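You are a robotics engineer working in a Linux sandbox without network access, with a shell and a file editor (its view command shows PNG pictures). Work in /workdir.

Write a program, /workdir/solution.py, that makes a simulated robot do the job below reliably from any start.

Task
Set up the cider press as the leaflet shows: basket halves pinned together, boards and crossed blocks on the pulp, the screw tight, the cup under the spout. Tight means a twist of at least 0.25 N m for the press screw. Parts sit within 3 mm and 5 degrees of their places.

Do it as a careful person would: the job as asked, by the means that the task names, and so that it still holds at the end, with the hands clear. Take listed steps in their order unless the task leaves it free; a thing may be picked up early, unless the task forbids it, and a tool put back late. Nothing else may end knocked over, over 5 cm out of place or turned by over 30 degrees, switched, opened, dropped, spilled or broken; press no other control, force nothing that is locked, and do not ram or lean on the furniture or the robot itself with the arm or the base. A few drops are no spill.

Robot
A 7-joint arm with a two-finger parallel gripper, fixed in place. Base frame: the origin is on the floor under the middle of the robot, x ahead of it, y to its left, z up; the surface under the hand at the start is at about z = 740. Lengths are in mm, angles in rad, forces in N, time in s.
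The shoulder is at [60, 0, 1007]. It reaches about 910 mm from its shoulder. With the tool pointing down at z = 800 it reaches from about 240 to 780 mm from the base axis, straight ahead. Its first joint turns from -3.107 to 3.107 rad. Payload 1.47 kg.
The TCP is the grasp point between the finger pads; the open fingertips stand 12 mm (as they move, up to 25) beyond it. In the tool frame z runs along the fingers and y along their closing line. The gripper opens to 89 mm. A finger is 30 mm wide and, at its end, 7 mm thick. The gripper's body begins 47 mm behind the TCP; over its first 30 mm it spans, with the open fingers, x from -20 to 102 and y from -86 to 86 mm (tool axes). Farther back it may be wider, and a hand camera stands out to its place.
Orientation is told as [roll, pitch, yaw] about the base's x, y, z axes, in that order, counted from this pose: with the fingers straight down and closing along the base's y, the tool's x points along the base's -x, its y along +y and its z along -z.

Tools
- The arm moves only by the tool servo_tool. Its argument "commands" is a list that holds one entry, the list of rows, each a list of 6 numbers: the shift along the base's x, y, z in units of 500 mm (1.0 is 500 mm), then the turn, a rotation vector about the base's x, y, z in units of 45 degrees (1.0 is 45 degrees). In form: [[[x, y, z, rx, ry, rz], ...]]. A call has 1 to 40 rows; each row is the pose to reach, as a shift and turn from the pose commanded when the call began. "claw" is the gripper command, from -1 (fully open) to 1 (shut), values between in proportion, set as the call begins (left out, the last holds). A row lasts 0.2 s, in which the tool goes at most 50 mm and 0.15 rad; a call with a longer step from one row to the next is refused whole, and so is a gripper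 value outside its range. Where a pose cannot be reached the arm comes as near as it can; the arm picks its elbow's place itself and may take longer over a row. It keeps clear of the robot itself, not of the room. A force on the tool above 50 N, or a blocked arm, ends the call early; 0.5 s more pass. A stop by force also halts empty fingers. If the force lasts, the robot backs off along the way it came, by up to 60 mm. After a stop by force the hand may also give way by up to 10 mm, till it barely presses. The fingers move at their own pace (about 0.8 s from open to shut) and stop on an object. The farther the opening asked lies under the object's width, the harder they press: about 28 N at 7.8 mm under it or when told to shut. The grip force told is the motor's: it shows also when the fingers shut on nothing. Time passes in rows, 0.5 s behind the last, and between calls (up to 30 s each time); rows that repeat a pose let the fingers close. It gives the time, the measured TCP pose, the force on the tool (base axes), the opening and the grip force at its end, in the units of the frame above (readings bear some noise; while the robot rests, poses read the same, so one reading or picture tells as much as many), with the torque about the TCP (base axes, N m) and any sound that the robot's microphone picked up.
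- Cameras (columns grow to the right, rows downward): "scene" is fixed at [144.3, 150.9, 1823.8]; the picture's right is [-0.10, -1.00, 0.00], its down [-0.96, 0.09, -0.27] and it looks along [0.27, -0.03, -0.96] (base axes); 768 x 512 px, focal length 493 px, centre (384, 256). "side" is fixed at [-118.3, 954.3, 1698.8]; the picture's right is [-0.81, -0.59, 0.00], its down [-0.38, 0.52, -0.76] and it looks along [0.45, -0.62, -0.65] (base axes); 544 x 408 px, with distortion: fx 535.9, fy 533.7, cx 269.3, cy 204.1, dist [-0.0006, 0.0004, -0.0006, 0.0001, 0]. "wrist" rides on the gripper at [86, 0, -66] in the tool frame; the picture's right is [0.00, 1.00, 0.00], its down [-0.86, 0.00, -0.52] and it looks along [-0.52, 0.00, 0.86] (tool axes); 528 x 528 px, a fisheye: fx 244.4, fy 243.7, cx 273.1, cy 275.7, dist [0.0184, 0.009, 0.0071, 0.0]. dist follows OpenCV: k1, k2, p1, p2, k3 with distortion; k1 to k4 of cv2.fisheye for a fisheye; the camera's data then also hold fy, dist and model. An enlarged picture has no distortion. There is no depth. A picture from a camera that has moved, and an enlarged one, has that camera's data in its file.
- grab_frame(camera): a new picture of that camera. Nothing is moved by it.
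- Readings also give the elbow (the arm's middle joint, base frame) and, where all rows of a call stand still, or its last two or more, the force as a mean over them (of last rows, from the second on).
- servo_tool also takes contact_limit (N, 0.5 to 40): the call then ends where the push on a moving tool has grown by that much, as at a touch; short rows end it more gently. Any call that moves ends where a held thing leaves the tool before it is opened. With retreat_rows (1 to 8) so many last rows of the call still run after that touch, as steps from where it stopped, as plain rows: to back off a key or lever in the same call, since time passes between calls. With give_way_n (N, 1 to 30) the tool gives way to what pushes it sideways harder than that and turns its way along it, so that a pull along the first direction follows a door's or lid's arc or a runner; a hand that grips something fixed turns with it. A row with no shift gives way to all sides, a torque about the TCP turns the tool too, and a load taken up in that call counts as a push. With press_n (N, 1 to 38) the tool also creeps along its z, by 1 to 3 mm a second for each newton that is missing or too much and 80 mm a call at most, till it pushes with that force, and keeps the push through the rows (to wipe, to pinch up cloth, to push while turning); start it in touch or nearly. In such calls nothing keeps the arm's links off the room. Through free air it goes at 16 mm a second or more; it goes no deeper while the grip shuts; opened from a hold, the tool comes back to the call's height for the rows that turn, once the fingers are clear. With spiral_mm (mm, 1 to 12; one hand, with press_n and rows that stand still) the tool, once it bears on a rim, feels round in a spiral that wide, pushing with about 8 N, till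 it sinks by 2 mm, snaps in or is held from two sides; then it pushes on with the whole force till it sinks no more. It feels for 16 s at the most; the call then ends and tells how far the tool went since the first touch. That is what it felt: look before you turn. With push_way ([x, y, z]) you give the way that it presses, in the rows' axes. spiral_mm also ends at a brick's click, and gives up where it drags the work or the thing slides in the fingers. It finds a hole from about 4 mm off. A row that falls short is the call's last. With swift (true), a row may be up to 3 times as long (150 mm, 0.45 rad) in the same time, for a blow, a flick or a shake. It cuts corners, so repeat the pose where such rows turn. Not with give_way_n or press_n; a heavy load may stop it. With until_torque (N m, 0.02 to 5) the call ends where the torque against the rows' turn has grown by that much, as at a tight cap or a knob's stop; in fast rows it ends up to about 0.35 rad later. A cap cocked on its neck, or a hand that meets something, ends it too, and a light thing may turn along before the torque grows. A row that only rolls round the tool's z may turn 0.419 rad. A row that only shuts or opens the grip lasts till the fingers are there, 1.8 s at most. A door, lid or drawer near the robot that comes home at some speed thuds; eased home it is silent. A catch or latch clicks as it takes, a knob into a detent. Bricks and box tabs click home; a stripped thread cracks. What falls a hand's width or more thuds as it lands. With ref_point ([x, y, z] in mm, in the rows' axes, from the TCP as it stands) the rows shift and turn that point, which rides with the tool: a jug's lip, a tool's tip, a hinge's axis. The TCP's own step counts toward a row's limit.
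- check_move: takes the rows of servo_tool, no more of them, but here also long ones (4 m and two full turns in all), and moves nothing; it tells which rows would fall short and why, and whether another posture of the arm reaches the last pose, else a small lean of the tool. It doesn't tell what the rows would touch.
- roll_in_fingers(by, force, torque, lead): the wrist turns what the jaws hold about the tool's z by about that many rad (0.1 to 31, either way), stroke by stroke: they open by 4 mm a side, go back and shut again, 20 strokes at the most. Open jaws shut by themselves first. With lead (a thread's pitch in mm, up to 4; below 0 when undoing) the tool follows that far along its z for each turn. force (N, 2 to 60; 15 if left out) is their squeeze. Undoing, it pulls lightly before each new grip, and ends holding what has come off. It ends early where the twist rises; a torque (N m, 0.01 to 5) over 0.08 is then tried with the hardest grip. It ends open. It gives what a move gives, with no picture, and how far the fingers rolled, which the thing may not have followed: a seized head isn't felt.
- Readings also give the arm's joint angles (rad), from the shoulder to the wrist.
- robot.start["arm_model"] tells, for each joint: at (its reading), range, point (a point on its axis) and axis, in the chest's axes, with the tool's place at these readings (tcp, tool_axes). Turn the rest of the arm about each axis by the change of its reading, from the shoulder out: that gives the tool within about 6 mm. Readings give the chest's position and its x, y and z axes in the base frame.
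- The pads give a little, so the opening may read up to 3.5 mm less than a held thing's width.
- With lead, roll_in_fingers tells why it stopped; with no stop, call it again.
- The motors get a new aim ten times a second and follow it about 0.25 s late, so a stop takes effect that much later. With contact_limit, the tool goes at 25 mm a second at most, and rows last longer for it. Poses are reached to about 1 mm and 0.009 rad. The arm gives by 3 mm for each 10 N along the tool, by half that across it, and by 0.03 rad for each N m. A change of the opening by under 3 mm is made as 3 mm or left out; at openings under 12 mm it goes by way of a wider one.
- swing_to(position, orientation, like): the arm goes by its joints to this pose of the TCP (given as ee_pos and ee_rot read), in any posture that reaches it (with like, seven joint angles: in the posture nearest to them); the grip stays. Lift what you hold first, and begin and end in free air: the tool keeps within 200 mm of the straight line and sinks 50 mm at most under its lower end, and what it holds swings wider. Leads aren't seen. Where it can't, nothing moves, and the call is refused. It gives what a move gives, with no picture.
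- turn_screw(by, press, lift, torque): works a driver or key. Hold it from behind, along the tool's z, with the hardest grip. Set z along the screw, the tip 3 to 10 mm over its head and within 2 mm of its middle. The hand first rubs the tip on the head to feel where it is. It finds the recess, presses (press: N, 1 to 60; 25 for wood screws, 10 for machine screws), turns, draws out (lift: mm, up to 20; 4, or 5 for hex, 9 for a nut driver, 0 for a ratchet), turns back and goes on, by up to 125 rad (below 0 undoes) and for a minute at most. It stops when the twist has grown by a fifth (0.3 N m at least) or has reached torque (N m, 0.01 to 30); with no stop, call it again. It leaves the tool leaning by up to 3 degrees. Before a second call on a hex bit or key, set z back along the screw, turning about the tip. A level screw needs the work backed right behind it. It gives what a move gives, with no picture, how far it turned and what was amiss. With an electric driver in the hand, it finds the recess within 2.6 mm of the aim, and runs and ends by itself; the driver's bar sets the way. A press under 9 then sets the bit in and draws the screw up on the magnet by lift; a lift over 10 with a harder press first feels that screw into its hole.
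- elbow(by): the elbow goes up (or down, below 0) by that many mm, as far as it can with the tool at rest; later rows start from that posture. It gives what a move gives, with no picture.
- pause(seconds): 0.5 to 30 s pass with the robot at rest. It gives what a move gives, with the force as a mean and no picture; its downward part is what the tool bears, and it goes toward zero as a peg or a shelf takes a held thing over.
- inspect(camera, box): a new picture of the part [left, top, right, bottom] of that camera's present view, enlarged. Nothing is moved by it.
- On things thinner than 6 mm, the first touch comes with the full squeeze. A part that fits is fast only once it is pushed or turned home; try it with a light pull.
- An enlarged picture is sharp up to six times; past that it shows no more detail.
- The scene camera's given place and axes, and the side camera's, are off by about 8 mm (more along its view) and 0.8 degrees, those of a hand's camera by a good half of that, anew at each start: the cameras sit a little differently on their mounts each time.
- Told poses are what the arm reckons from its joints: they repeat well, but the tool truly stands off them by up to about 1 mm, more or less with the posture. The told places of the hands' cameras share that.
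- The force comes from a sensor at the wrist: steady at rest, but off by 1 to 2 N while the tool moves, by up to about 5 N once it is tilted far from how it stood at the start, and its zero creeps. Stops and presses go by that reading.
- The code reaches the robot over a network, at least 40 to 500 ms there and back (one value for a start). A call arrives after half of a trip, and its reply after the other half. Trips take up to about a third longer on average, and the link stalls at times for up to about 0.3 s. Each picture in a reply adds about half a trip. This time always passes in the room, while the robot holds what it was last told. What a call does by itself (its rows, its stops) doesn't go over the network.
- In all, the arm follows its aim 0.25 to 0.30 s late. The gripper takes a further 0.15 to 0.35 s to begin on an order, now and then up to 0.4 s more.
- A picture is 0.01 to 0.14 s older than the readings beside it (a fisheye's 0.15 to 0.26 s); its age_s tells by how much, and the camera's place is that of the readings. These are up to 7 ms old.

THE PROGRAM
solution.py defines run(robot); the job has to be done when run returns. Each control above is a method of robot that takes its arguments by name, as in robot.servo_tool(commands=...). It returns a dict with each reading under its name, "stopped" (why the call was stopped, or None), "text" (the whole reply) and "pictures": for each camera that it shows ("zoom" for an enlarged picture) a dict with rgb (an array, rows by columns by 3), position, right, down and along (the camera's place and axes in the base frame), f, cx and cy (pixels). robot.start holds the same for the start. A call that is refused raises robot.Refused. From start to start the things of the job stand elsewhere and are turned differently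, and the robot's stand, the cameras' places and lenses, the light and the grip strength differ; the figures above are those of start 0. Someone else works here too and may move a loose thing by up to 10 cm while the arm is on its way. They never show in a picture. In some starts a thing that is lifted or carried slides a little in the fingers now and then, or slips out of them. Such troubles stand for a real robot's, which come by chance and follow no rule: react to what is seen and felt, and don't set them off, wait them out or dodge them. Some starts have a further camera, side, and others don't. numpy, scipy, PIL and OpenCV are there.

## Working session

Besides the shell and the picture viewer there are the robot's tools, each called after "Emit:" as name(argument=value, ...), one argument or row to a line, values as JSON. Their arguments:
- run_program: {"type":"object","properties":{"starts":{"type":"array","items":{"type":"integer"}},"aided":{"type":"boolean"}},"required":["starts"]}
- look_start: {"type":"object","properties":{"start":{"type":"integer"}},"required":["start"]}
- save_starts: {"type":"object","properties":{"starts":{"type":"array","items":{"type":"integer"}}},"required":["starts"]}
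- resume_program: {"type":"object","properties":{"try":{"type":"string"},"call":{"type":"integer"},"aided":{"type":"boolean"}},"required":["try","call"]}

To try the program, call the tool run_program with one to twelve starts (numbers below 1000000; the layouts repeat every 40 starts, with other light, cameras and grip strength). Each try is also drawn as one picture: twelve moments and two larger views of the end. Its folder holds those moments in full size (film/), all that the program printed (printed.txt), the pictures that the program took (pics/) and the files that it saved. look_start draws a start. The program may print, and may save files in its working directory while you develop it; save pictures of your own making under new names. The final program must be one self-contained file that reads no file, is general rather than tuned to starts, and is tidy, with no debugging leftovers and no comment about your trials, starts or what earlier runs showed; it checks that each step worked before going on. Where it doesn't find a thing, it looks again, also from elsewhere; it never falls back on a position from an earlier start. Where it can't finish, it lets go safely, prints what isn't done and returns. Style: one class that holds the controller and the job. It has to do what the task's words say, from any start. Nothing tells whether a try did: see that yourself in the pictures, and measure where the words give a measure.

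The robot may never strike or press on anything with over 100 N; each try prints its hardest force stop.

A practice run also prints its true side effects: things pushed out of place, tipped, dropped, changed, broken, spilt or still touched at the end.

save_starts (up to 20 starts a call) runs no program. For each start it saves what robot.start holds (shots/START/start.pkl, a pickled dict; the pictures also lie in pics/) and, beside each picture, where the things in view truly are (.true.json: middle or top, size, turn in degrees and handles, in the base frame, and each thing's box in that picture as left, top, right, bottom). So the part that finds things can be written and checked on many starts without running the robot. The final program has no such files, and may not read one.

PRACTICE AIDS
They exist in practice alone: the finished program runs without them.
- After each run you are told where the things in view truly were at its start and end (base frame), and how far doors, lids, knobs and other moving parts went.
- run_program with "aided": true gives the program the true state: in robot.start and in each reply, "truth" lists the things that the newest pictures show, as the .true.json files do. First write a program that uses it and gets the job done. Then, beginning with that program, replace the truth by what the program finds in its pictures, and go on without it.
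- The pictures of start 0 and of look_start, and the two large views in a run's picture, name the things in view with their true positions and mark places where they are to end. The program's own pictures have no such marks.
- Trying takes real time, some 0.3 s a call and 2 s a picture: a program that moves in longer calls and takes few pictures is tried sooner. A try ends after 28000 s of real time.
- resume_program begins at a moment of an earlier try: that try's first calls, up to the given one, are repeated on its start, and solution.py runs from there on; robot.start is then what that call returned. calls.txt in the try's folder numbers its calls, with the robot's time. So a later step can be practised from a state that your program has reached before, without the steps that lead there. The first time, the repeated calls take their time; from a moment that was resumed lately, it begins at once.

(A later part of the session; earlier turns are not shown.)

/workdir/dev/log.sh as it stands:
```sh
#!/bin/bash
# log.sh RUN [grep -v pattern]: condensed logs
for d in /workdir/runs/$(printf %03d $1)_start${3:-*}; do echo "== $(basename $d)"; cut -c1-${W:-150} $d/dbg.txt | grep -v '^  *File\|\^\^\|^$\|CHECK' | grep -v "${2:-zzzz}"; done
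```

Emit:
run_program(
  starts=[0,5,1,2],
  aided=true,
)

```text
start 0: the program ran to its end; ended at 843 s after 497 calls; force stops 0; side effects: press screw is still touched; picture: runs/019_start0/film.png
truly, at the start (base frame, mm): press stand middle [441.0, 106.0, 824.0], turned -90.0 degrees; basket half middle [553.0, 370.0, 795.0], turned -90.0 degrees; pressing board middle [441.0, 405.0, 753.0], turned -133.0 degrees; basket half middle [679.0, -233.0, 795.0], turned -64.0 degrees; pressing board middle [516.0, -227.0, 753.0], turned 152.0 degrees; pressing block middle [259.0, 143.0, 750.0], turned -165.0 degrees; pressing block middle [305.0, 283.0, 750.0], turned -133.0 degrees; pressing block middle [321.0, 364.0, 750.0], turned -67.0 degrees; pressing block middle [274.0, 458.0, 750.0], turned -12.0 degrees; thrust disc middle [436.0, -90.0, 749.0], turned -27.0 degrees; locking pin middle [296.0, -62.0, 782.0], turned -86.0 degrees; locking pin middle [300.0, -117.0, 782.0], turned -86.0 degrees; juice cup middle [403.0, 288.0, 766.0], turned -169.0 degrees; press screw middle [315.0, -277.0, 758.0], turned 84.0 degrees; pin rack middle [301.0, -127.0, 760.0], turned -86.0 degrees
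truly, at the end (base frame, mm): press stand middle [441.0, 106.0, 824.0], turned -90.0 degrees; basket half middle [432.0, 106.0, 879.0], turned 89.0 degrees; pressing board middle [439.0, 106.0, 912.0], turned 89.0 degrees; basket half middle [508.0, 104.0, 879.0], turned -91.0 degrees; pressing board middle [502.0, 106.0, 912.0], turned -91.0 degrees; pressing block middle [445.0, 107.0, 955.0], turned 180.0 degrees; pressing block middle [496.0, 106.0, 955.0], turned 178.0 degrees; pressing block middle [470.0, 81.0, 935.0], turned -91.0 degrees; pressing block middle [471.0, 133.0, 935.0], turned -91.0 degrees; thrust disc middle [470.0, 106.0, 974.0], turned 35.0 degrees; locking pin middle [472.0, 187.0, 924.0], turned -93.0 degrees; locking pin middle [469.0, 22.0, 924.0], turned -92.0 degrees; juice cup middle [403.0, 288.0, 766.0], turned -169.0 degrees; press screw middle [476.0, 92.0, 1059.0], turned 88.0 degrees; leaflet middle [715.0, 287.0, 873.0], turned -93.0 degrees
EXC NotImplementedError('set down')

start 5: the program ran to its end; ended at 864 s after 703 calls; force stops 0; side effects: none; picture: runs/019_start5/film.png
truly, at the start (base frame, mm): press stand middle [546.0, 37.0, 824.0], turned -89.0 degrees; basket half middle [614.0, 286.0, 795.0], turned -111.0 degrees; pressing board middle [474.0, 395.0, 753.0], turned -91.0 degrees; basket half middle [671.0, -250.0, 795.0], turned 54.0 degrees; pressing board middle [498.0, -276.0, 753.0], turned -172.0 degrees; pressing block middle [477.0, 178.0, 750.0], turned 90.0 degrees; pressing block middle [338.0, 7.0, 750.0], turned 167.0 degrees; pressing block middle [321.0, 318.0, 750.0], turned -55.0 degrees; pressing block middle [402.0, 367.0, 750.0], turned -176.0 degrees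; thrust disc middle [496.0, -155.0, 749.0], turned -84.0 degrees; locking pin middle [365.0, -127.0, 782.0], turned -91.0 degrees; locking pin middle [364.0, -182.0, 782.0], turned -91.0 degrees; juice cup middle [428.0, 250.0, 766.0], turned -178.0 degrees; press screw middle [363.0, -252.0, 801.0], turned -91.0 degrees; pin rack middle [364.0, -192.0, 760.0], turned -91.0 degrees
truly, at the end (base frame, mm): press stand middle [546.0, 37.0, 824.0], turned -89.0 degrees; basket half middle [539.0, 36.0, 879.0], turned 91.0 degrees; pressing board middle [474.0, 395.0, 753.0], turned -91.0 degrees; basket half middle [614.0, 37.0, 879.0], turned -89.0 degrees; pressing board middle [498.0, -276.0, 753.0], turned -172.0 degrees; pressing block middle [477.0, 178.0, 750.0], turned 90.0 degrees; pressing block middle [338.0, 7.0, 750.0], turned 167.0 degrees; pressing block middle [321.0, 318.0, 750.0], turned -55.0 degrees; pressing block middle [402.0, 367.0, 750.0], turned -176.0 degrees; thrust disc middle [496.0, -155.0, 749.0], turned -84.0 degrees; locking pin middle [365.0, -127.0, 782.0], turned -91.0 degrees; locking pin middle [364.0, -182.0, 782.0], turned -91.0 degrees; juice cup middle [428.0, 250.0, 766.0], turned -178.0 degrees; press screw middle [363.0, -252.0, 801.0], turned -91.0 degrees; pin rack middle [364.0, -192.0, 760.0], turned -91.0 degrees

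start 1: the program ran to its end; ended at 750 s after 720 calls; force stops 0; side effects: none; picture: runs/019_start1/film.png
truly, at the start (base frame, mm): press stand middle [398.0, 430.0, 824.0], turned -48.0 degrees; basket half middle [278.0, 686.0, 795.0], turned -56.0 degrees; pressing board middle [145.0, 587.0, 753.0], turned -50.0 degrees; basket half middle [712.0, 426.0, 795.0], turned -164.0 degrees; pressing board middle [690.0, 172.0, 753.0], turned -162.0 degrees; pressing block middle [216.0, 321.0, 750.0], turned 99.0 degrees; pressing block middle [153.0, 392.0, 750.0], turned -156.0 degrees; pressing block middle [80.0, 501.0, 750.0], turned -77.0 degrees; pressing block middle [104.0, 718.0, 750.0], turned -40.0 degrees; thrust disc middle [567.0, 255.0, 749.0], turned 48.0 degrees; locking pin middle [427.0, 146.0, 782.0], turned -54.0 degrees; locking pin middle [460.0, 102.0, 782.0], turned -54.0 degrees; juice cup middle [215.0, 496.0, 766.0], turned 41.0 degrees; press screw middle [501.0, 45.0, 801.0], turned -54.0 degrees; pin rack middle [466.0, 94.0, 760.0], turned -54.0 degrees
truly, at the end (base frame, mm): press stand middle [398.0, 430.0, 824.0], turned -48.0 degrees; basket half middle [393.0, 424.0, 879.0], turned 133.0 degrees; pressing board middle [145.0, 587.0, 753.0], turned -50.0 degrees; basket half middle [490.0, 267.0, 775.0], turned -7.0 degrees; pressing board middle [690.0, 172.0, 753.0], turned -162.0 degrees; pressing block middle [216.0, 321.0, 750.0], turned 99.0 degrees; pressing block middle [153.0, 392.0, 750.0], turned -156.0 degrees; pressing block middle [80.0, 501.0, 750.0], turned -77.0 degrees; pressing block middle [104.0, 718.0, 750.0], turned -40.0 degrees; thrust disc middle [572.0,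 254.0, 749.0], turned 46.0 degrees; locking pin middle [427.0, 146.0, 782.0], turned -54.0 degrees; locking pin middle [460.0, 102.0, 782.0], turned -54.0 degrees; juice cup middle [215.0, 496.0, 766.0], turned 41.0 degrees; press screw middle [501.0, 45.0, 801.0], turned -54.0 degrees; pin rack middle [466.0, 94.0, 760.0], turned -54.0 degrees

start 2: the program ran to its end; ended at 624 s after 533 calls; force stops 0; side effects: none; picture: runs/019_start2/film.png
truly, at the start (base frame, mm): press stand middle [548.0, 18.0, 824.0], turned -91.0 degrees; basket half middle [611.0, 282.0, 795.0], turned -92.0 degrees; pressing board middle [504.0, 349.0, 753.0], turned -96.0 degrees; basket half middle [659.0, -274.0, 795.0], turned 25.0 degrees; pressing board middle [483.0, -327.0, 753.0], turned -69.0 degrees; pressing block middle [509.0, 207.0, 750.0], turned 69.0 degrees; pressing block middle [416.0, 202.0, 750.0], turned -153.0 degrees; pressing block middle [372.0, 290.0, 750.0], turned -92.0 degrees; pressing block middle [348.0, 365.0, 750.0], turned 135.0 degrees; thrust disc middle [472.0, -198.0, 749.0], turned -94.0 degrees; locking pin middle [360.0, -148.0, 782.0], turned -96.0 degrees; locking pin middle [354.0, -203.0, 782.0], turned -96.0 degrees; juice cup middle [298.0, 114.0, 766.0], turned 176.0 degrees; press screw middle [319.0, -20.0, 758.0], turned -112.0 degrees; short green log middle [380.0, 435.0, 750.0], turned 0.0 degrees; short plain log middle [380.0, 485.0, 750.0], turned 0.0 degrees
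truly, at the end (base frame, mm): press stand middle [548.0, 18.0, 824.0], turned -91.0 degrees; basket half middle [540.0, 19.0, 879.0], turned 89.0 degrees; pressing board middle [504.0, 349.0, 753.0], turned -96.0 degrees; basket half middle [616.0, 17.0, 879.0], turned -91.0 degrees; pressing board middle [483.0, -327.0, 753.0], turned -69.0 degrees; pressing block middle [509.0, 207.0, 750.0], turned 69.0 degrees; pressing block middle [416.0, 202.0, 750.0], turned -153.0 degrees; pressing block middle [372.0, 290.0, 750.0], turned -92.0 degrees; pressing block middle [348.0, 365.0, 750.0], turned 135.0 degrees; thrust disc middle [472.0, -198.0, 749.0], turned -94.0 degrees; locking pin middle [360.0, -148.0, 782.0], turned -96.0 degrees; locking pin middle [354.0, -203.0, 782.0], turned -96.0 degrees; juice cup middle [298.0, 114.0, 766.0], turned 176.0 degrees; press screw middle [319.0, -20.0, 758.0], turned -112.0 degrees; pin rack middle [352.0, -212.0, 760.0], turned -96.0 degrees
```

```bash
cd /workdir; for s in 0 5 1 2; do echo == $s; grep 'cand\|missing\|SETBACK\|END' runs/019_start$s/dbg.txt | awk '/missing/{n++} n<1||/SETBACK|END|missing/' | cut -c1-110 | sed 's/  */ /g'; done
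```

```text
== 0
 18 cand rack [0.66 1. 0.43 0.69 1. ] 125 @(529 622 760)
 19 cand rack [0.64 1. 0.46 0.8 1. ] 125 @(531 622 760)
 20 cand rack [0.43 0.98 0.35 0.64 0.63] 125 @(490 622 760)
 21 cand rack [0.45 0.75 0.28 0.5 0.75] 125 @(475 629 760)
 22 cand basket half [0.85 1. 0.91 0.98 1. ] 552 E(-0.6 -1.1 -0.0) z-0.0
 23 cand basket half [0.43 1. 0.4 0.61 1. ] 442 E(47.1 36.7 -0.0) z-0.0
 24 cand basket half [0.34 1. 0.15 0.92 1. ] 467 E(-29.1 224.0 -0.0) z-0.0
 25 cand basket half [0.34 1. 0.11 0.91 1. ] 436 E(-49.0 245.8 -0.0) z-0.0
 26 cand basket half [0.33 1. 0.14 0.9 1. ] 476 E(-70.7 247.9 0.0) z0.0
 27 cand board [0.96 0.97 0.96 1. 0.99] 234 E(-0.6 -1.3 -0.0) z-0.0
 28 cand board [0.42 0.82 0.25 0.78 0.92] 256 E(-124.3 168.4 -0.0) z-0.0
 29 cand board [0.4 0.85 0.27 0.72 0.92] 257 E(-107.5 173.7 0.0) z0.0
 30 cand board [0.4 0.71 0.32 0.65 0.75] 232 E(-87.0 170.6 0.0) z0.0
 31 cand board [0.31 1. 0.17 0.51 1. ] 249 E(-166.6 47.7 0.0) z0.0
 32 cand cup [0.83 1. 0.86 1. 1. ] 110 E(-1.2 -0.7 0.0) z0.0
 33 cand block [0.99 0.78 0.95 0.86 1. ] 108 E(0.0 -0.4 -0.0) z-0.0
 34 cand block [1. 0.71 0.99 0.99 1. ] 111 E(-0.9 -1.2 -0.0) z-0.0
 35 cand block [0.85 0.9 0.82 0.49 0.98] 108 E(-0.6 -1.0 -0.0) z-0.0
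 36 cand block [0.99 0.53 0.99 0.78 0.75] 111 E(-0.8 -1.0 -0.0) z-0.0
 37 cand block [0.72 0.62 0.49 0.82 0.67] 111 E(78.0 171.3 -0.0) z-0.0
 38 cand block [0.65 0.62 0.55 0.61 0.67] 111 E(78.0 121.6 -0.0) z-0.0
 39 cand block [0.58 0.63 0.37 0.95 0.83] 111 E(32.7 172.5 -0.0) z-0.0
 40 cand screw [0.49 1. 0.31 0.22 1. ] 174 E(166.1 553.0 0.8) z6.2
 41 cand screw [0.48 1. 0.3 0.35 1. ] 214 E(-22.1 740.1 7.2) z20.6
 42 cand screw [0.47 1. 0.32 0.39 1. ] 177 E(165.7 551.4 3.0) z10.6
 43 cand screw [0.4 1. 0.32 0.25 1. ] 172 E(166.2 550.0 -1.9) z-0.6
 47 cand rack [0.7 0.99 0.93 0.51 1. ] 113 E(-1.4 -1.1 -0.0) z-0.0
 48 cand rack [0.54 0.67 0.66 0.59 0.67] 111 E(-0.2 -17.1 0.0) z0.0
 49 cand rack [0.35 0.67 0.17 0.66 0.67] 114 E(425.8 -148.2 0.0) z0.0
 50 cand rack [0.31 0.67 0.21 0.61 0.67] 110 E(423.5 -136.3 0.0) z0.0
 51 cand basket half [0.87 1. 0.88 0.92 1. ] 415 E(-1.0 -1.2 -0.0) z-0.0
 52 cand board [0.89 0.84 0.88 1. 1. ] 253 E(-1.6 -1.1 -0.0) z-0.0
 53 cand disc [0.96 1. 0.96 0.86 1. ] 209 E(-1.5 -1.4 -0.0) z-0.0
 54 cand block [0.52 0.56 0.4 0.54 0.62] 99 E(57.8 -218.5 0.0) z0.0
 55 cand block [0.42 0.5 0.37 0.54 0.5 ] 108 E(65.6 -322.9 0.0) z0.0
 56 cand block [0.31 0.74 0.33 0.61 0.88] 108 E(24.6 -190.1 -0.0) z-0.0
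 57 cand screw [0.73 1. 0.63 0.94 1. ] 209 E(-0.8 -1.1 -1.9) z2.4
 58 cand screw [0.68 1. 0.4 0.82 1. ] 181 E(1.5 3.2 -0.5) z5.6
 59 cand screw [0.58 1. 0.26 0.28 1. ] 182 E(5.8 -5.5 -7.9) z-10.5
 60 cand screw [0.57 1. 0.65 0.7 1. ] 35 E(429.6 -20.5 5.1) z18.6
 65 cand rack [0.88 1. 1. 0.82 1. ] 98 E(-1.4 -0.8 -0.0) z-0.0
 66 cand block [0.94 0.74 0.78 0.87 0.75] 111 E(-0.3 -1.2 -0.0) z-0.0
 67 cand pin [0.74 1. 0.94 0.46 1. ] 146 E(-1.2 -0.5 -0.0) z40.0
 68 cand pin [0.72 1. 0.95 0.57 1. ] 143 E(-1.2 -0.8 -0.0) z40.0
 69 cand screw [0.7 1. 0.86 1. 1. ] 131 E(-2.0 0.8 0.8) z7.5
 75 cand block [0.95 0.69 0.92 0.65 1. ] 111 E(-0.4 -0.7 -0.0) z-0.0
 76 cand block [0.75 0.65 0.43 0.72 0.67] 103 E(32.8 271.6 -0.0) z-0.0
 77 cand block [0.66 0.61 0.38 0.73 0.67] 105 E(78.0 271.5 0.0) z0.0
 78 cand block [0.64 0.47 0.5 0.49 0.69] 102 E(32.6 123.1 -0.0) z-0.0
 79 cand block [0.58 0.47 0.49 0.53 0.69] 104 E(78.0 123.1 -0.0) z-0.0
 80 cand block [0.46 0.64 0.48 0.37 0.67] 103 E(32.7 172.6 -0.0) z-0.0
 81 cand block [0.5 0.5 0.48 0.46 0.65] 105 E(78.1 172.6 -0.0) z-0.0
 82 cand pin [0.53 1. 0.93 0.56 1. ] 127 E(-2.0 -5.3 -0.0) z40.0
 83 cand pin [0.49 1. 0.9 0.51 1. ] 124 E(-2.4 -5.9 -0.0) z40.0
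 90 cand pin [0.81 1. 0.88 0.05 1. ] 143 E(-1.1 0.0 -0.0) z40.0
 91 cand pin [0.42 1. 0.96 0. 1. ] 144 E(-1.1 -0.9 -0.0) z40.0
 94 cand block [0.94 0.87 0.96 0.92 1. ] 111 E(-0.6 -1.1 -0.0) z-0.0
 97 cand pin [0.95 1. 0.94 0.07 1. ] 128 E(-1.2 -0.7 -0.0) z40.0
 98 cand pin [0.83 1. 0.82 0. 1. ] 127 E(-1.2 -0.6 -0.0) z40.0
103 cand pin [0.66 1. 0.97 0.73 1. ] 125 E(-1.0 -0.9 -0.0) z40.0
104 cand pin [0.64 1. 0.96 0.77 1. ] 124 E(-0.9 -0.8 -0.0) z40.0
104 missing []
235 SETBACK something has been moved near the board
241 missing []
244 SETBACK something has been moved near the board
248 missing []
384 SETBACK the disc is not where it was
403 missing []
495 SETBACK the screw did not go down into its place
497 END time 842.9 real 831 cpu 50
== 5
 19 cand rack [0.63 1. 0.5 0.99 1. ] 114 @(574 572 760)
 20 cand rack [0.62 1. 0.43 0.83 1. ] 113 @(552 572 760)
 21 cand rack [0.35 1. 0.49 0.56 1. ] 113 @(572 535 760)
 22 cand rack [0.33 1. 0.45 0.55 1. ] 116 @(581 535 760)
 23 cand basket half [0.87 1. 0.92 0.95 1. ] 534 E(0.9 -0.5 0.0) z0.0
 24 cand basket half [0.41 1. 0.36 0.58 1. ] 467 E(63.9 20.7 -0.0) z-0.0
 25 cand basket half [0.35 1. 0.19 0.96 1. ] 519 E(-64.3 293.1 0.0) z0.0
 26 cand basket half [0.31 1. 0.16 0.89 1. ] 502 E(-57.7 264.7 0.0) z0.0
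 27 cand board [0.91 0.97 0.98 1. 1. ] 236 E(0.5 -0.5 -0.0) z-0.0
 28 cand board [0.45 0.9 0.28 0.75 0.9 ] 254 E(-109.1 134.1 -0.0) z-0.0
 29 cand board [0.42 0.9 0.23 0.71 0.9 ] 255 E(-88.0 134.3 -0.0) z-0.0
 30 cand board [0.44 0.79 0.38 0.72 0.73] 233 E(-68.3 130.4 0.0) z0.0
 31 cand board [0.31 1. 0.24 0.58 1. ] 251 E(-151.1 -76.6 -0.0) z-0.0
 32 cand cup [0.68 1. 0.77 1. 1. ] 135 E(0.9 0.0 0.0) z0.0
 33 cand block [0.93 0.96 0.98 0.92 1. ] 111 E(0.9 0.1 -0.0) z-0.0
 34 cand block [0.86 0.9 0.84 0.67 1. ] 95 E(1.7 -0.0 -0.0) z-0.0
 35 cand block [0.97 0.68 0.84 0.54 0.88] 111 E(1.0 -0.2 0.0) z0.0
 36 cand block [0.78 0.67 0.46 0.88 0.83] 111 E(1.6 164.7 -0.0) z-0.0
 37 cand block [0.67 0.47 0.41 0.65 0.67] 111 E(-43.9 163.4 -0.0) z-0.0
 38 cand block [0.39 1. 0.4 0. 1. ] 111 E(-35.9 144.2 0.0) z0.0
 39 cand screw [0.5 1. 0.4 0.34 1. ] 133 E(240.3 487.8 -40.5) z12.8
 40 cand screw [0.43 1. 0.18 0.87 1. ] 129 E(254.8 521.0 -52.5) z-15.0
 41 cand screw [0.43 1. 0.28 0.2 1. ] 146 E(238.2 494.5 -38.4) z18.0
 42 cand screw [0.38 1. 0.17 0.03 1. ] 145 E(273.7 520.2 -30.0) z36.4
 46 cand rack [0.52 1. 0.81 0.48 1. ] 113 E(0.9 -0.9 -0.0) z-0.0
 47 cand rack [0.39 1. 0.56 0.59 1. ] 113 E(1.6 35.7 -0.0) z-0.0
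 48 cand basket half [0.76 1. 0.75 0.83 1. ] 543 E(0.4 -0.1 -0.0) z-0.0
 49 cand board [0.8 0.98 0.83 1. 1. ] 232 E(0.7 0.1 -0.0) z-0.0
 50 cand disc [0.98 1. 0.96 0.77 1. ] 225 E(1.2 0.1 0.0) z0.0
 51 cand block [0.54 0.62 0.45 0.66 0.62] 103 E(46.6 -149.1 -0.0) z-0.0
 52 cand block [0.45 0.45 0.38 0.76 0.5 ] 111 E(44.5 -253.8 0.0) z0.0
 53 cand screw [0.5 1. 0.27 0.86 1. ] 164 E(94.9 6.9 -45.0) z-0.8
 54 cand screw [0.49 1. 0.35 0.9 1. ] 150 E(95.1 6.5 -45.2) z-1.1
 55 cand screw [0.46 1. 0.3 0.61 1. ] 175 E(184.2 120.9 -44.5) z-0.3
 56 cand screw [0.44 1. 0.35 0.65 1. ] 149 E(91.7 4.3 -48.1) z-8.8
 59 cand rack [0.72 1. 0.81 0.77 1. ] 98 E(1.0 -0.5 0.0) z0.0
 60 cand block [1. 1. 0.94 0.54 1. ] 102 E(1.3 -0.3 -0.0) z-0.0
 61 cand block [0.98 0.54 0.93 0.92 0.84] 111 E(1.0 0.2 -0.0) z-0.0
 62 cand block [0.58 0.96 0.39 0.79 1. ] 63 E(319.0 -242.7 0.0) z0.0
 63 cand pin [0.31 1. 0.36 0.12 1. ] 146 E(-7.0 -69.8 0.0) z40.0
 64 cand screw [0.47 1. 0.33 0.85 1. ] 179 E(-121.7 173.0 -54.7) z-21.9
 65 cand screw [0.44 1. 0.29 0.83 1. ] 171 E(-121.6 172.7 -54.7) z-21.9
 66 cand screw [0.42 1. 0.24 0.56 1. ] 170 E(-118.0 173.8 -51.9) z-14.4
 67 cand screw [0.39 1. 0.18 0.46 1. ] 159 E(-238.3 253.9 -50.6) z-12.0
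 71 cand block [1. 1. 0.97 0.5 1. ] 95 E(1.2 -0.2 -0.0) z-0.0
 72 cand block [0.67 0.67 0.49 0.42 0.67] 103 E(1.6 164.9 -0.0) z-0.0
 73 cand block [0.64 0.66 0.55 0.5 0.67] 103 E(1.2 214.5 -0.0) z-0.0
 74 cand block [0.64 0.67 0.36 0.87 0.67] 111 E(-44.3 315.3 -0.0) z-0.0
 75 cand block [0.55 0.83 0.43 0.83 0.67] 104 E(1.3 313.8 0.0) z0.0
 76 cand block [0.58 0.62 0.46 0.46 0.67] 111 E(-44.2 164.9 -0.0) z-0.0
 77 cand block [0.41 1. 0.44 0.59 1. ] 91 E(102.0 47.4 -0.0) z-0.0
 78 cand screw [0.54 1. 0.31 0.24 1. ] 179 E(126.2 442.7 -40.6) z8.9
 79 cand screw [0.52 1. 0.33 0.43 1. ] 194 E(126.3 442.5 -41.0) z8.0
 80 cand screw [0.51 1. 0.36 0.22 1. ] 189 E(125.8 445.9 -43.7) z2.1
 81 cand screw [0.51 1. 0.25 0.46 1. ] 124 E(272.0 490.8 -38.9) z15.9
 86 cand rack [0.44 1. 0.64 0.35 1. ] 114 E(0.8 -0.6 -0.0) z-0.0
 87 cand rack [0.32 0.94 0.55 0.31 1. ] 109 E(0.4 -16.4 -0.0) z-0.0
 88 cand block [0.73 0.57 0.48 0.47 0.62] 105 E(48.1 -248.3 0.0) z0.0
 89 cand block [0.69 0.48 0.39 0.54 0.33] 111 E(50.3 -142.9 -0.0) z-0.0
 90 cand block [0.42 0.63 0.26 0.8 0.75] 106 E(41.1 -219.4 0.0) z0.0
 91 cand screw [0.47 1. 0.41 1. 1. ] 173 E(-246.4 206.9 -40.1) z12.3
 92 cand screw [0.45 1. 0.17 0.44 1. ] 178 E(4.5 10.6 -42.3) z6.7
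 93 cand screw [0.43 1. 0.17 0.15 1. ] 174 E(4.3 7.1 -45.4) z-0.9
 94 cand screw [0.42 1. 0.25 0.8 1. ] 214 E(180.4 109.0 -41.0) z7.8
 99 cand rack [0.67 1. 0.36 0.81 1. ] 125 @(549 606 760)
100 cand rack [0.56 1. 0.4 0.76 1. ] 125 @(550 572 760)
101 cand rack [0.4 0.9 0.15 0.86 1. ] 125 @(547 583 760)
102 cand rack [0.37 1. 0.4 0.49 1. ] 125 @(550 537 760)
103 cand block [0.74 0.77 0.53 0.59 0.8 ] 111 E(1.4 213.9 0.0) z0.0
104 cand block [0.67 0.8 0.53 0.54 0.8 ] 111 E(1.8 164.2 -0.0) z-0.0
105 cand block [0.5 0.77 0.57 0.68 0.77] 111 E(327.0 35.6 -0.0) z-0.0
106 cand block [0.49 0.67 0.4 0.66 0.67] 111 E(277.4 -144.7 0.0) z0.0
107 cand block [0.32 0.83 0.43 0.82 0.83] 111 E(327.3 -82.8 -0.0) z-0.0
108 cand screw [0.57 1. 0.29 0.12 1. ] 148 E(45.3 803.2 -52.0) z-15.3
109 cand screw [0.54 1. 0.23 0.45 1. ] 125 E(251.4 504.5 -60.8) z-31.7
110 cand screw [0.53 1. 0.25 0.33 1. ] 145 E(48.4 800.3 -46.2) z-2.3
111 cand screw [0.51 1. 0.26 0.18 1. ] 143 E(45.5 803.2 -51.3) z-14.0
116 cand block [0.4 0.9 0.53 0.5 0.83] 111 E(58.8 -246.1 0.0) z0.0
117 cand screw [0.62 1. 0.38 0.23 1. ] 165 E(40.6 3.4 -41.3) z7.8
118 cand screw [0.54 1. 0.34 0.08 1. ] 176 E(23.5 7.4 -50.0) z-10.6
119 cand screw [0.47 1. 0.25 0.36 1. ] 191 E(43.8 7.0 -40.8) z9.5
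120 cand screw [0.46 1. 0.23 0.3 1. ] 210 E(43.8 6.8 -41.0) z8.9
123 cand block [0.99 0.94 0.98 0.54 1. ] 111 E(0.3 -0.1 -0.0) z-0.0
124 cand block [0.94 1. 0.75 0.54 1. ] 111 E(-0.1 0.1 -0.0) z-0.0
125 cand block [0.61 0.99 0.49 0.54 1. ] 111 E(1.0 -14.0 -0.0) z-0.0
126 cand block [0.5 0.51 0.45 0.69 0.45] 111 E(293.2 33.0 -0.0) z-0.0
127 cand screw [0.48 1. 0.19 1. 1. ] 215 E(-107.0 274.9 -36.1) z21.7
128 cand screw [0.44 1. 0.16 1. 1. ] 213 E(-108.0 274.8 -38.6) z15.9
129 cand screw [0.38 1. 0.29 1. 1. ] 166 E(-145.5 258.8 -43.4) z5.9
130 cand screw [0.35 1. 0.27 1. 1. ] 161 E(-148.1 264.1 -47.4) z-4.0
135 cand rack [0.64 1. 0.7 0.51 1. ] 112 E(0.9 -0.5 -0.0) z-0.0
136 cand block [0.91 0.98 0.68 0.76 0.96] 111 E(1.6 -0.4 -0.0) z-0.0
137 cand block [0.56 0.61 0.42 0.54 0.62] 102 E(48.0 -151.3 -0.0) z-0.0
138 cand block [0.51 0.39 0.39 0.59 0.33] 111 E(46.0 -256.1 0.0) z0.0
139 cand screw [0.49 1. 0.39 0.61 1. ] 207 E(94.5 8.0 -39.8) z11.6
140 cand screw [0.46 1. 0.36 0.58 1. ] 178 E(92.5 6.8 -42.9) z4.1
141 cand screw [0.45 1. 0.18 0.26 1. ] 99 E(260.1 405.0 -35.9) z20.8
142 cand screw [0.43 1. 0.37 0.6 1. ] 167 E(93.9 7.2 -42.1) z6.4
142 missing ['rack', 'block', 'pin', 'screw']
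194 SETBACK no grip was found for the pin
302 missing ['block', 'pin', 'screw']
302 SETBACK no grip was found for the pin
404 missing ['block', 'pin', 'screw']
404 SETBACK no grip was found for the pin
503 missing ['block', 'pin', 'screw']
503 SETBACK no grip was found for the pin
602 missing ['block', 'pin', 'screw']
602 SETBACK no grip was found for the pin
703 missing ['block', 'pin', 'screw']
703 SETBACK no grip was found for the pin
703 END time 860.0 real 934 cpu 112
== 1
 17 cand rack [0.79 1. 0.53 0.98 1. ] 114 @(32 860 760)
 18 cand rack [0.7 1. 0.47 0.98 1. ] 113 @(21 849 760)
 19 cand rack [0.67 1. 0.52 0.98 1. ] 113 @(71 810 760)
 20 cand rack [0.64 1. 0.34 0.94 1. ] 114 @(58 835 760)
 21 cand basket half [0.87 1. 0.92 0.91 1. ] 567 E(0.9 0.0 0.0) z0.0
 22 cand basket half [0.34 1. 0.22 0.67 1. ] 443 E(21.6 47.8 0.0) z0.0
 23 cand basket half [0.31 1. 0.16 0.93 1. ] 527 E(-220.3 108.8 0.0) z0.0
 24 cand board [0.95 0.99 0.94 0.93 1. ] 236 E(-0.2 0.4 0.0) z0.0
 25 cand board [0.4 0.96 0.29 0.57 1. ] 257 E(-41.0 129.6 0.0) z0.0
 26 cand board [0.42 0.85 0.28 0.65 0.92] 253 E(-186.4 51.5 0.0) z0.0
 27 cand board [0.38 0.81 0.27 0.68 0.92] 254 E(-178.7 59.3 -0.0) z-0.0
 28 cand board [0.39 0.68 0.34 0.61 0.83] 235 E(-157.3 75.2 0.0) z0.0
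 29 cand cup [0.62 1. 0.71 1. 1. ] 132 E(-0.6 0.3 0.0) z0.0
 30 cand block [1. 1. 0.99 1. 1. ] 111 E(0.7 0.6 -0.0) z-0.0
 31 cand block [0.99 1. 0.99 0.98 1. ] 101 E(-0.9 -0.6 0.0) z0.0
 32 cand block [0.98 1. 0.95 1. 1. ] 112 E(-0.1 0.5 0.0) z0.0
 33 cand block [0.94 0.55 0.91 0.85 0.97] 111 E(-1.6 -0.1 0.0) z0.0
 34 cand screw [0.48 1. 0.21 0.73 1. ] 120 E(-209.3 625.5 -36.1) z22.9
 35 cand screw [0.48 1. 0.21 0.74 1. ] 130 E(-200.9 625.7 -41.7) z11.2
 36 cand screw [0.46 1. 0.24 0.76 1. ] 123 E(-199.4 623.1 -43.4) z6.7
 37 cand screw [0.42 1. 0.18 0.73 1. ] 122 E(-207.7 626.9 -41.5) z11.1
 41 cand rack [0.59 1. 0.77 0.4 1. ] 125 E(-1.4 -0.7 -0.0) z-0.0
 42 cand rack [0.36 1. 0.35 0.44 1. ] 103 E(268.2 342.9 -0.0) z-0.0
 43 cand rack [0.34 1. 0.22 0.52 1. ] 106 E(257.3 345.2 -0.0) z-0.0
 44 cand basket half [0.77 1. 0.7 0.76 1. ] 409 E(0.8 -1.8 0.0) z0.0
 45 cand basket half [0.46 1. 0.42 0.69 1. ] 413 E(5.8 -1.3 -0.0) z-0.0
 46 cand board [0.78 0.69 0.84 1. 1. ] 245 E(-0.9 -2.2 0.0) z0.0
 47 cand disc [0.95 1. 0.95 1. 1. ] 202 E(0.4 -0.5 0.0) z0.0
 48 cand screw [0.48 1. 0.32 0.53 1. ] 183 E(211.8 397.9 -46.3) z0.3
 49 cand screw [0.47 1. 0.28 0.34 1. ] 176 E(223.9 396.1 -51.1) z-12.8
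 50 cand screw [0.47 1. 0.29 0.1 1. ] 179 E(222.0 395.6 -50.2) z-10.7
 51 cand screw [0.47 1. 0.32 0.37 1. ] 210 E(205.8 389.0 -41.3) z11.0
 58 cand rack [0.76 1. 0.81 0.87 1. ] 98 @(464 92 760)
 59 cand block [0.73 0.71 0.96 0.45 0.99] 111 E(-0.4 0.2 -0.0) z-0.0
 60 cand block [0.41 1. 0.29 0.73 1. ] 98 E(65.0 59.3 -0.0) z-0.0
 61 cand screw [0.48 1. 0.35 0.27 1. ] 170 E(-348.1 181.4 -44.8) z3.5
 62 cand screw [0.47 1. 0.29 0.36 1. ] 178 E(-342.0 183.8 -32.8) z28.9
 63 cand screw [0.42 1. 0.32 0.42 1. ] 181 E(-341.8 182.8 -32.9) z28.6
 68 cand basket half [0.35 1. 0.2 0.73 1. ] 505 E(-400.3 268.7 0.0) z0.0
 69 cand basket half [0.34 1. 0.21 0.6 1. ] 361 E(-515.2 277.8 0.0) z0.0
 70 cand basket half [0.31 1. 0.2 0.76 1. ] 463 E(-383.5 248.8 0.0) z0.0
 71 cand basket half [0.3 1. 0.17 0.85 1. ] 552 E(-442.6 262.4 0.0) z0.0
 72 cand block [0.88 0.51 0.49 0.66 0.67] 106 E(-264.8 85.8 -0.0) z-0.0
 73 cand block [0.74 0.57 0.59 0.37 0.62] 106 E(-159.2 -20.9 -0.0) z-0.0
 74 cand block [0.58 0.8 0.51 0.72 1. ] 81 E(212.9 -98.9 -0.0) z-0.0
 75 cand block [0.76 0.45 0.55 0.54 0.76] 105 E(-124.5 -56.2 -0.0) z-0.0
 76 cand block [0.85 0.33 0.47 0.52 0.75] 111 E(-157.1 -88.5 -0.0) z-0.0
 77 cand block [0.76 0.39 0.35 0.74 0.67] 111 E(-261.4 17.2 -0.0) z-0.0
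 78 cand block [0.62 0.54 0.41 0.88 0.67] 107 E(-229.0 49.3 -0.0) z-0.0
 79 cand screw [0.54 1. 0.35 0.26 1. ] 191 E(-123.6 528.4 -47.1) z-5.3
 80 cand screw [0.51 1. 0.29 0.19 1. ] 194 E(-229.7 505.5 -47.9) z-7.0
 81 cand screw [0.49 1. 0.29 0.32 1. ] 123 E(-181.5 644.1 -45.9) z-0.1
 82 cand screw [0.47 1. 0.35 0.4 1. ] 145 E(-176.8 650.4 -33.8) z28.4
 89 cand rack [0.56 1. 0.75 0.41 1. ] 111 E(-0.5 -0.4 -0.0) z-0.0
 90 cand rack [0.36 1. 0.51 0.38 0.99] 113 E(18.1 -26.2 0.0) z0.0
 91 cand rack [0.33 1. 0.49 0.4 1. ] 112 E(-32.6 43.9 -0.0) z-0.0
 92 cand rack [0.32 1. 0.49 0.41 1. ] 112 E(-32.5 44.0 -0.0) z-0.0
 93 cand block [0.61 0.87 0.26 0.54 0.86] 101 E(437.3 117.5 0.0) z0.0
 94 cand block [0.68 0.58 0.4 0.5 0.62] 95 E(299.3 -254.1 0.0) z0.0
 95 cand block [0.68 0.53 0.37 0.54 0.62] 105 E(237.9 -169.1 0.0) z0.0
 96 cand block [0.4 1. 0.25 0.71 1. ] 86 E(450.7 -164.6 -0.0) z-0.0
 97 cand screw [0.45 1. 0.29 0.64 1. ] 208 E(-72.2 -4.0 -46.5) z-3.3
 98 cand screw [0.4 1. 0.29 0.6 1. ] 155 E(-176.9 36.5 -52.6) z-15.5
 99 cand screw [0.4 1. 0.3 0.56 1. ] 169 E(-73.7 -3.5 -48.9) z-9.0
100 cand screw [0.39 1. 0.31 0.59 1. ] 169 E(-78.0 -21.6 -47.0) z-3.8
105 cand rack [0.61 1. 0.35 0.76 1. ] 125 @(33 817 760)
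106 cand rack [0.62 0.83 0.3 0.87 0.67] 125 @(14 834 760)
107 cand rack [0.43 1. 0.34 0.68 1. ] 125 @(63 792 760)
108 cand rack [0.32 0.84 0.24 0.66 1. ] 118 @(-12 862 760)
109 cand basket half [0.32 1. 0.12 0.97 1. ] 395 E(-274.5 127.1 0.0) z0.0
110 cand basket half [0.31 1. 0.14 0.87 1. ] 546 E(-235.4 132.0 0.0) z0.0
111 cand basket half [0.31 1. 0.14 0.98 1. ] 437 E(-248.0 131.0 0.0) z0.0
112 cand basket half [0.3 1. 0.14 0.8 1. ] 249 E(-299.3 84.9 -0.0) z-0.0
113 cand block [0.98 0.98 0.92 1. 1. ] 106 E(-1.6 0.6 -0.0) z-0.0
114 cand screw [0.48 1. 0.21 0.39 1. ] 124 E(-196.8 648.0 -48.2) z-3.9
115 cand screw [0.46 1. 0.13 0.46 1. ] 114 E(-194.3 643.5 -51.2) z-11.8
116 cand screw [0.43 1. 0.31 0.14 1. ] 140 E(-187.0 608.1 -47.0) z-3.2
117 cand screw [0.4 1. 0.2 0.46 1. ] 143 E(-200.5 634.1 -41.4) z11.9
122 cand rack [0.7 1. 0.54 0.85 1. ] 113 E(-8.7 9.7 -0.0) z-0.0
123 cand basket half [0.77 1. 0.74 0.78 1. ] 545 E(0.5 -0.9 -0.0) z-0.0
124 cand screw [0.41 1. 0.33 0.5 1. ] 171 E(197.4 375.8 -47.5) z-2.5
125 cand screw [0.37 1. 0.23 0.06 1. ] 211 E(134.6 428.4 -51.5) z-14.4
126 cand screw [0.35 1. 0.2 0.01 1. ] 195 E(163.1 550.5 -55.6) z-22.9
127 cand screw [0.35 1. 0.16 0. 1. ] 49 E(-111.2 544.6 -36.7) z17.5
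130 cand screw [0.38 1. 0.16 0.69 1. ] 187 E(-288.3 260.5 -42.7) z4.0
131 cand screw [0.38 1. 0.18 0.67 1. ] 162 E(-324.7 261.5 -51.3) z-15.0
132 cand screw [0.38 1. 0.2 1. 1. ] 152 E(-291.3 254.8 -48.8) z-10.7
133 cand screw [0.37 1. 0.16 0.77 1. ] 153 E(-324.1 257.9 -47.3) z-5.9
136 cand rack [0.49 1. 0.34 0.65 1. ] 85 E(277.9 352.9 -0.0) z-0.0
137 cand rack [0.49 1. 0.79 0.44 1. ] 123 E(-1.2 -0.9 0.0) z0.0
138 cand rack [0.42 1. 0.36 0.5 1. ] 75 E(260.4 338.5 0.0) z0.0
139 cand rack [0.4 0.91 0.61 0.66 0.84] 125 E(11.3 -18.3 0.0) z0.0
140 cand basket half [0.77 1. 0.76 0.69 1. ] 334 E(0.9 -1.8 0.0) z0.0
141 cand basket half [0.62 1. 0.43 0.73 1. ] 334 E(-5.9 -3.8 -0.0) z-0.0
142 cand screw [0.53 1. 0.42 0.52 1. ] 177 E(195.5 394.6 -44.8) z5.2
143 cand screw [0.52 1. 0.47 0.71 1. ] 177 E(198.7 393.3 -46.8) z0.1
144 cand screw [0.51 1. 0.43 0.65 1. ] 177 E(201.2 392.8 -49.4) z-5.1
145 cand screw [0.44 1. 0.22 0.53 1. ] 196 E(-2.9 8.8 -59.8) z-31.7
145 missing ['rack', 'basket half', 'pin', 'screw']
156 SETBACK the basket half did not come up
157 SETBACK the basket half has slipped out
271 missing ['rack', 'pin', 'screw']
281 SETBACK the basket half is not where it was
473 missing ['rack', 'basket half', 'block', 'pin', 'screw']
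509 SETBACK no grip was found for the basket half
613 missing ['basket half', 'disc', 'pin', 'screw']
613 SETBACK no grip was found for the basket half
720 missing ['rack', 'basket half', 'disc', 'pin', 'screw']
720 SETBACK no grip was found for the basket half
720 END time 745.4 real 984 cpu 156
== 2
 17 cand rack [0.7 1. 0.51 0.98 1. ] 113 @(577 523 760)
 18 cand rack [0.66 1. 0.33 0.94 1. ] 114 @(583 549 760)
 19 cand rack [0.64 1. 0.41 0.94 1. ] 113 @(557 523 760)
 20 cand rack [0.62 1. 0.25 0.98 1. ] 113 @(559 550 760)
 21 cand basket half [0.85 1. 0.85 0.95 1. ] 564 E(0.9 -0.4 -0.0) z-0.0
 22 cand board [0.96 1. 0.97 1. 1. ] 235 E(2.0 0.6 0.0) z0.0
 23 cand board [0.41 0.9 0.29 0.69 0.92] 253 E(-131.8 133.3 0.0) z0.0
 24 cand board [0.39 0.92 0.26 0.67 0.92] 254 E(-118.4 133.2 -0.0) z-0.0
 25 cand board [0.32 1. 0.18 0.58 1. ] 255 E(-152.0 19.3 0.0) z0.0
 26 cand board [0.32 1. 0.21 0.57 1. ] 238 E(-131.0 -62.5 -0.0) z-0.0
 27 cand cup [0.76 1. 0.7 1. 1. ] 173 E(-0.9 2.7 -0.0) z-0.0
 28 cand block [1. 1. 0.95 0.65 1. ] 95 E(0.5 0.8 0.0) z0.0
 29 cand block [1. 1. 0.84 1. 1. ] 103 E(1.9 2.5 0.0) z0.0
 30 cand block [0.76 0.96 0.94 0.66 1. ] 100 E(-0.2 1.9 -0.0) z-0.0
 31 cand block [0.82 0.75 0.91 0.8 0.75] 111 E(0.5 2.2 -0.0) z-0.0
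 32 cand screw [0.64 1. 0.34 0.55 1. ] 101 E(0.5 20.4 -25.2) z-50.7
 33 cand screw [0.59 1. 0.33 0.98 1. ] 158 E(-0.1 2.4 3.4) z14.5
 34 cand screw [0.48 1. 0.24 0.61 1. ] 139 E(-55.9 114.4 -0.2) z4.5
 35 cand screw [0.47 1. 0.23 0.71 1. ] 132 E(-56.2 114.4 -3.7) z-3.2
 39 cand rack [0.61 1. 0.94 0.59 1. ] 113 E(0.2 1.3 -0.0) z-0.0
 40 cand rack [0.33 0.67 0.51 0.52 0.67] 114 E(-4.1 -34.1 -0.0) z-0.0
 41 cand rack [0.32 0.67 0.47 0.63 0.67] 125 E(-4.9 -40.9 -0.0) z-0.0
 42 cand basket half [0.78 1. 0.74 0.81 1. ] 538 E(-0.9 -1.1 -0.0) z0.0
 43 cand board [0.86 1. 0.94 1. 1. ] 241 E(-1.1 0.7 -0.0) z-0.0
 44 cand disc [1. 1. 0.91 1. 1. ] 211 E(-0.3 0.9 0.0) z0.0
 45 cand screw [0.51 1. 0.36 0.67 1. ] 178 E(227.7 -132.9 0.9) z5.8
 46 cand screw [0.48 1. 0.37 0.55 1. ] 167 E(227.8 -132.7 0.8) z5.6
 47 cand screw [0.48 1. 0.3 0.05 1. ] 95 E(319.1 -35.2 -8.3) z-13.9
 48 cand screw [0.47 1. 0.21 0.39 1. ] 172 E(128.3 -252.5 -9.3) z-15.5
 55 cand rack [0.91 1. 0.81 0.86 1. ] 98 E(-2.2 0.8 -0.0) z-0.0
 56 cand basket half [0.84 1. 0.68 0.77 1. ] 539 E(-3.8 -2.0 -0.0) z-0.0
 57 cand pin [0.76 1. 0.95 0.17 1. ] 147 E(-2.5 0.9 -0.0) z40.0
 58 cand pin [0.72 1. 0.95 0.33 1. ] 149 E(-3.2 1.6 -0.0) z40.0
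 59 cand screw [0.75 1. 0.6 0.73 1. ] 178 E(-0.0 0.2 -1.5) z2.8
 60 cand screw [0.71 1. 0.56 0.78 1. ] 181 E(-0.1 -0.3 0.1) z6.5
 61 cand screw [0.46 1. 0.23 0.32 1. ] 184 E(-13.9 49.4 -0.9) z5.2
 62 cand screw [0.45 1. 0.22 0.32 1. ] 180 E(-12.5 50.6 -0.7) z5.5
 71 cand basket half [0.51 1. 0.57 0.97 1. ] 550 E(-2.3 -1.0 -0.0) z-0.0
 72 cand pin [0.94 1. 0.98 0.69 1. ] 127 E(-5.1 0.3 -0.0) z40.0
 73 cand screw [0.53 1. 0.2 0.64 1. ] 142 E(338.3 285.9 9.6) z29.7
 74 cand screw [0.5 1. 0.13 0.18 1. ] 103 E(323.2 256.6 -9.1) z-12.5
 75 cand screw [0.46 1. 0.16 0.41 1. ] 102 E(321.1 257.5 -9.4) z-13.7
 76 cand screw [0.46 1. 0.21 0.92 1. ] 174 E(-17.2 168.2 2.0) z9.6
 82 cand pin [0.6 1. 0.9 0. 1. ] 130 E(1.5 1.1 -0.0) z40.0
 83 cand pin [0.48 1. 0.84 0. 1. ] 122 E(0.8 2.0 -0.0) z40.0
 84 cand screw [0.47 1. 0.23 0.49 1. ] 212 E(224.2 -144.7 6.2) z17.3
 85 cand screw [0.46 1. 0.19 0.39 1. ] 214 E(222.8 -147.3 10.9) z28.8
 86 cand screw [0.44 1. 0.24 0.59 1. ] 213 E(229.8 -141.9 -10.1) z-19.3
 87 cand screw [0.43 1. 0.25 0.44 1. ] 189 E(121.1 -251.9 7.8) z21.6
 95 cand basket half [0.31 1. 0.09 0.98 1. ] 429 E(-70.7 277.7 0.0) z0.0
 96 cand basket half [0.3 1. 0.12 0.86 1. ] 565 E(-51.0 271.5 0.0) z0.0
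 97 cand screw [0.48 1. 0.34 0.37 1. ] 150 E(426.3 36.9 -11.1) z-17.9
 98 cand screw [0.44 1. 0.27 0.35 1. ] 214 E(117.9 519.4 -2.1) z0.2
 99 cand screw [0.43 1. 0.37 0.48 1. ] 153 E(426.7 38.3 -5.5) z-6.1
100 cand screw [0.43 1. 0.28 0.32 1. ] 166 E(434.0 38.3 -0.3) z6.2
106 cand basket half [0.8 1. 0.82 0.92 1. ] 304 E(0.1 0.2 -0.0) z-0.0
107 cand pin [0.68 1. 1. 0. 1. ] 142 E(0.6 3.2 -0.0) z40.0
108 cand pin [0.43 1. 0.82 0. 1. ] 136 E(1.2 4.4 -0.0) z40.0
109 cand screw [0.53 1. 0.2 0.39 1. ] 196 E(556.7 58.2 -11.1) z-20.8
110 cand screw [0.46 1. 0.23 0.47 1. ] 194 E(559.3 60.7 -13.3) z-26.3
111 cand screw [0.46 1. 0.17 0.58 1. ] 170 E(237.0 -139.8 -2.3) z-1.2
112 cand screw [0.46 1. 0.2 0.57 1. ] 208 E(553.2 55.3 -6.5) z-9.6
120 cand pin [0.66 1. 0.96 0.75 1. ] 125 E(-3.1 2.9 -0.0) z40.0
121 cand pin [0.56 1. 0.93 0.63 1. ] 126 E(-3.7 3.7 -0.0) z40.0
122 cand screw [0.85 1. 0.85 0.95 1. ] 159 E(-1.3 1.4 -0.8) z4.7
130 cand rack [0.56 1. 0.99 0.44 1. ] 123 E(-0.2 1.3 0.0) z0.0
130 missing ['rack', 'pin']
183 SETBACK no grip was found for the pin
259 missing []
265 SETBACK something has been moved near the pin
372 missing ['pin']
372 SETBACK no grip was found for the pin
380 missing []
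385 SETBACK something has been moved near the pin
423 missing []
427 SETBACK something has been moved near the pin
524 missing []
533 SETBACK something has been moved near the pin
533 END time 622.4 real 709 cpu 77
```

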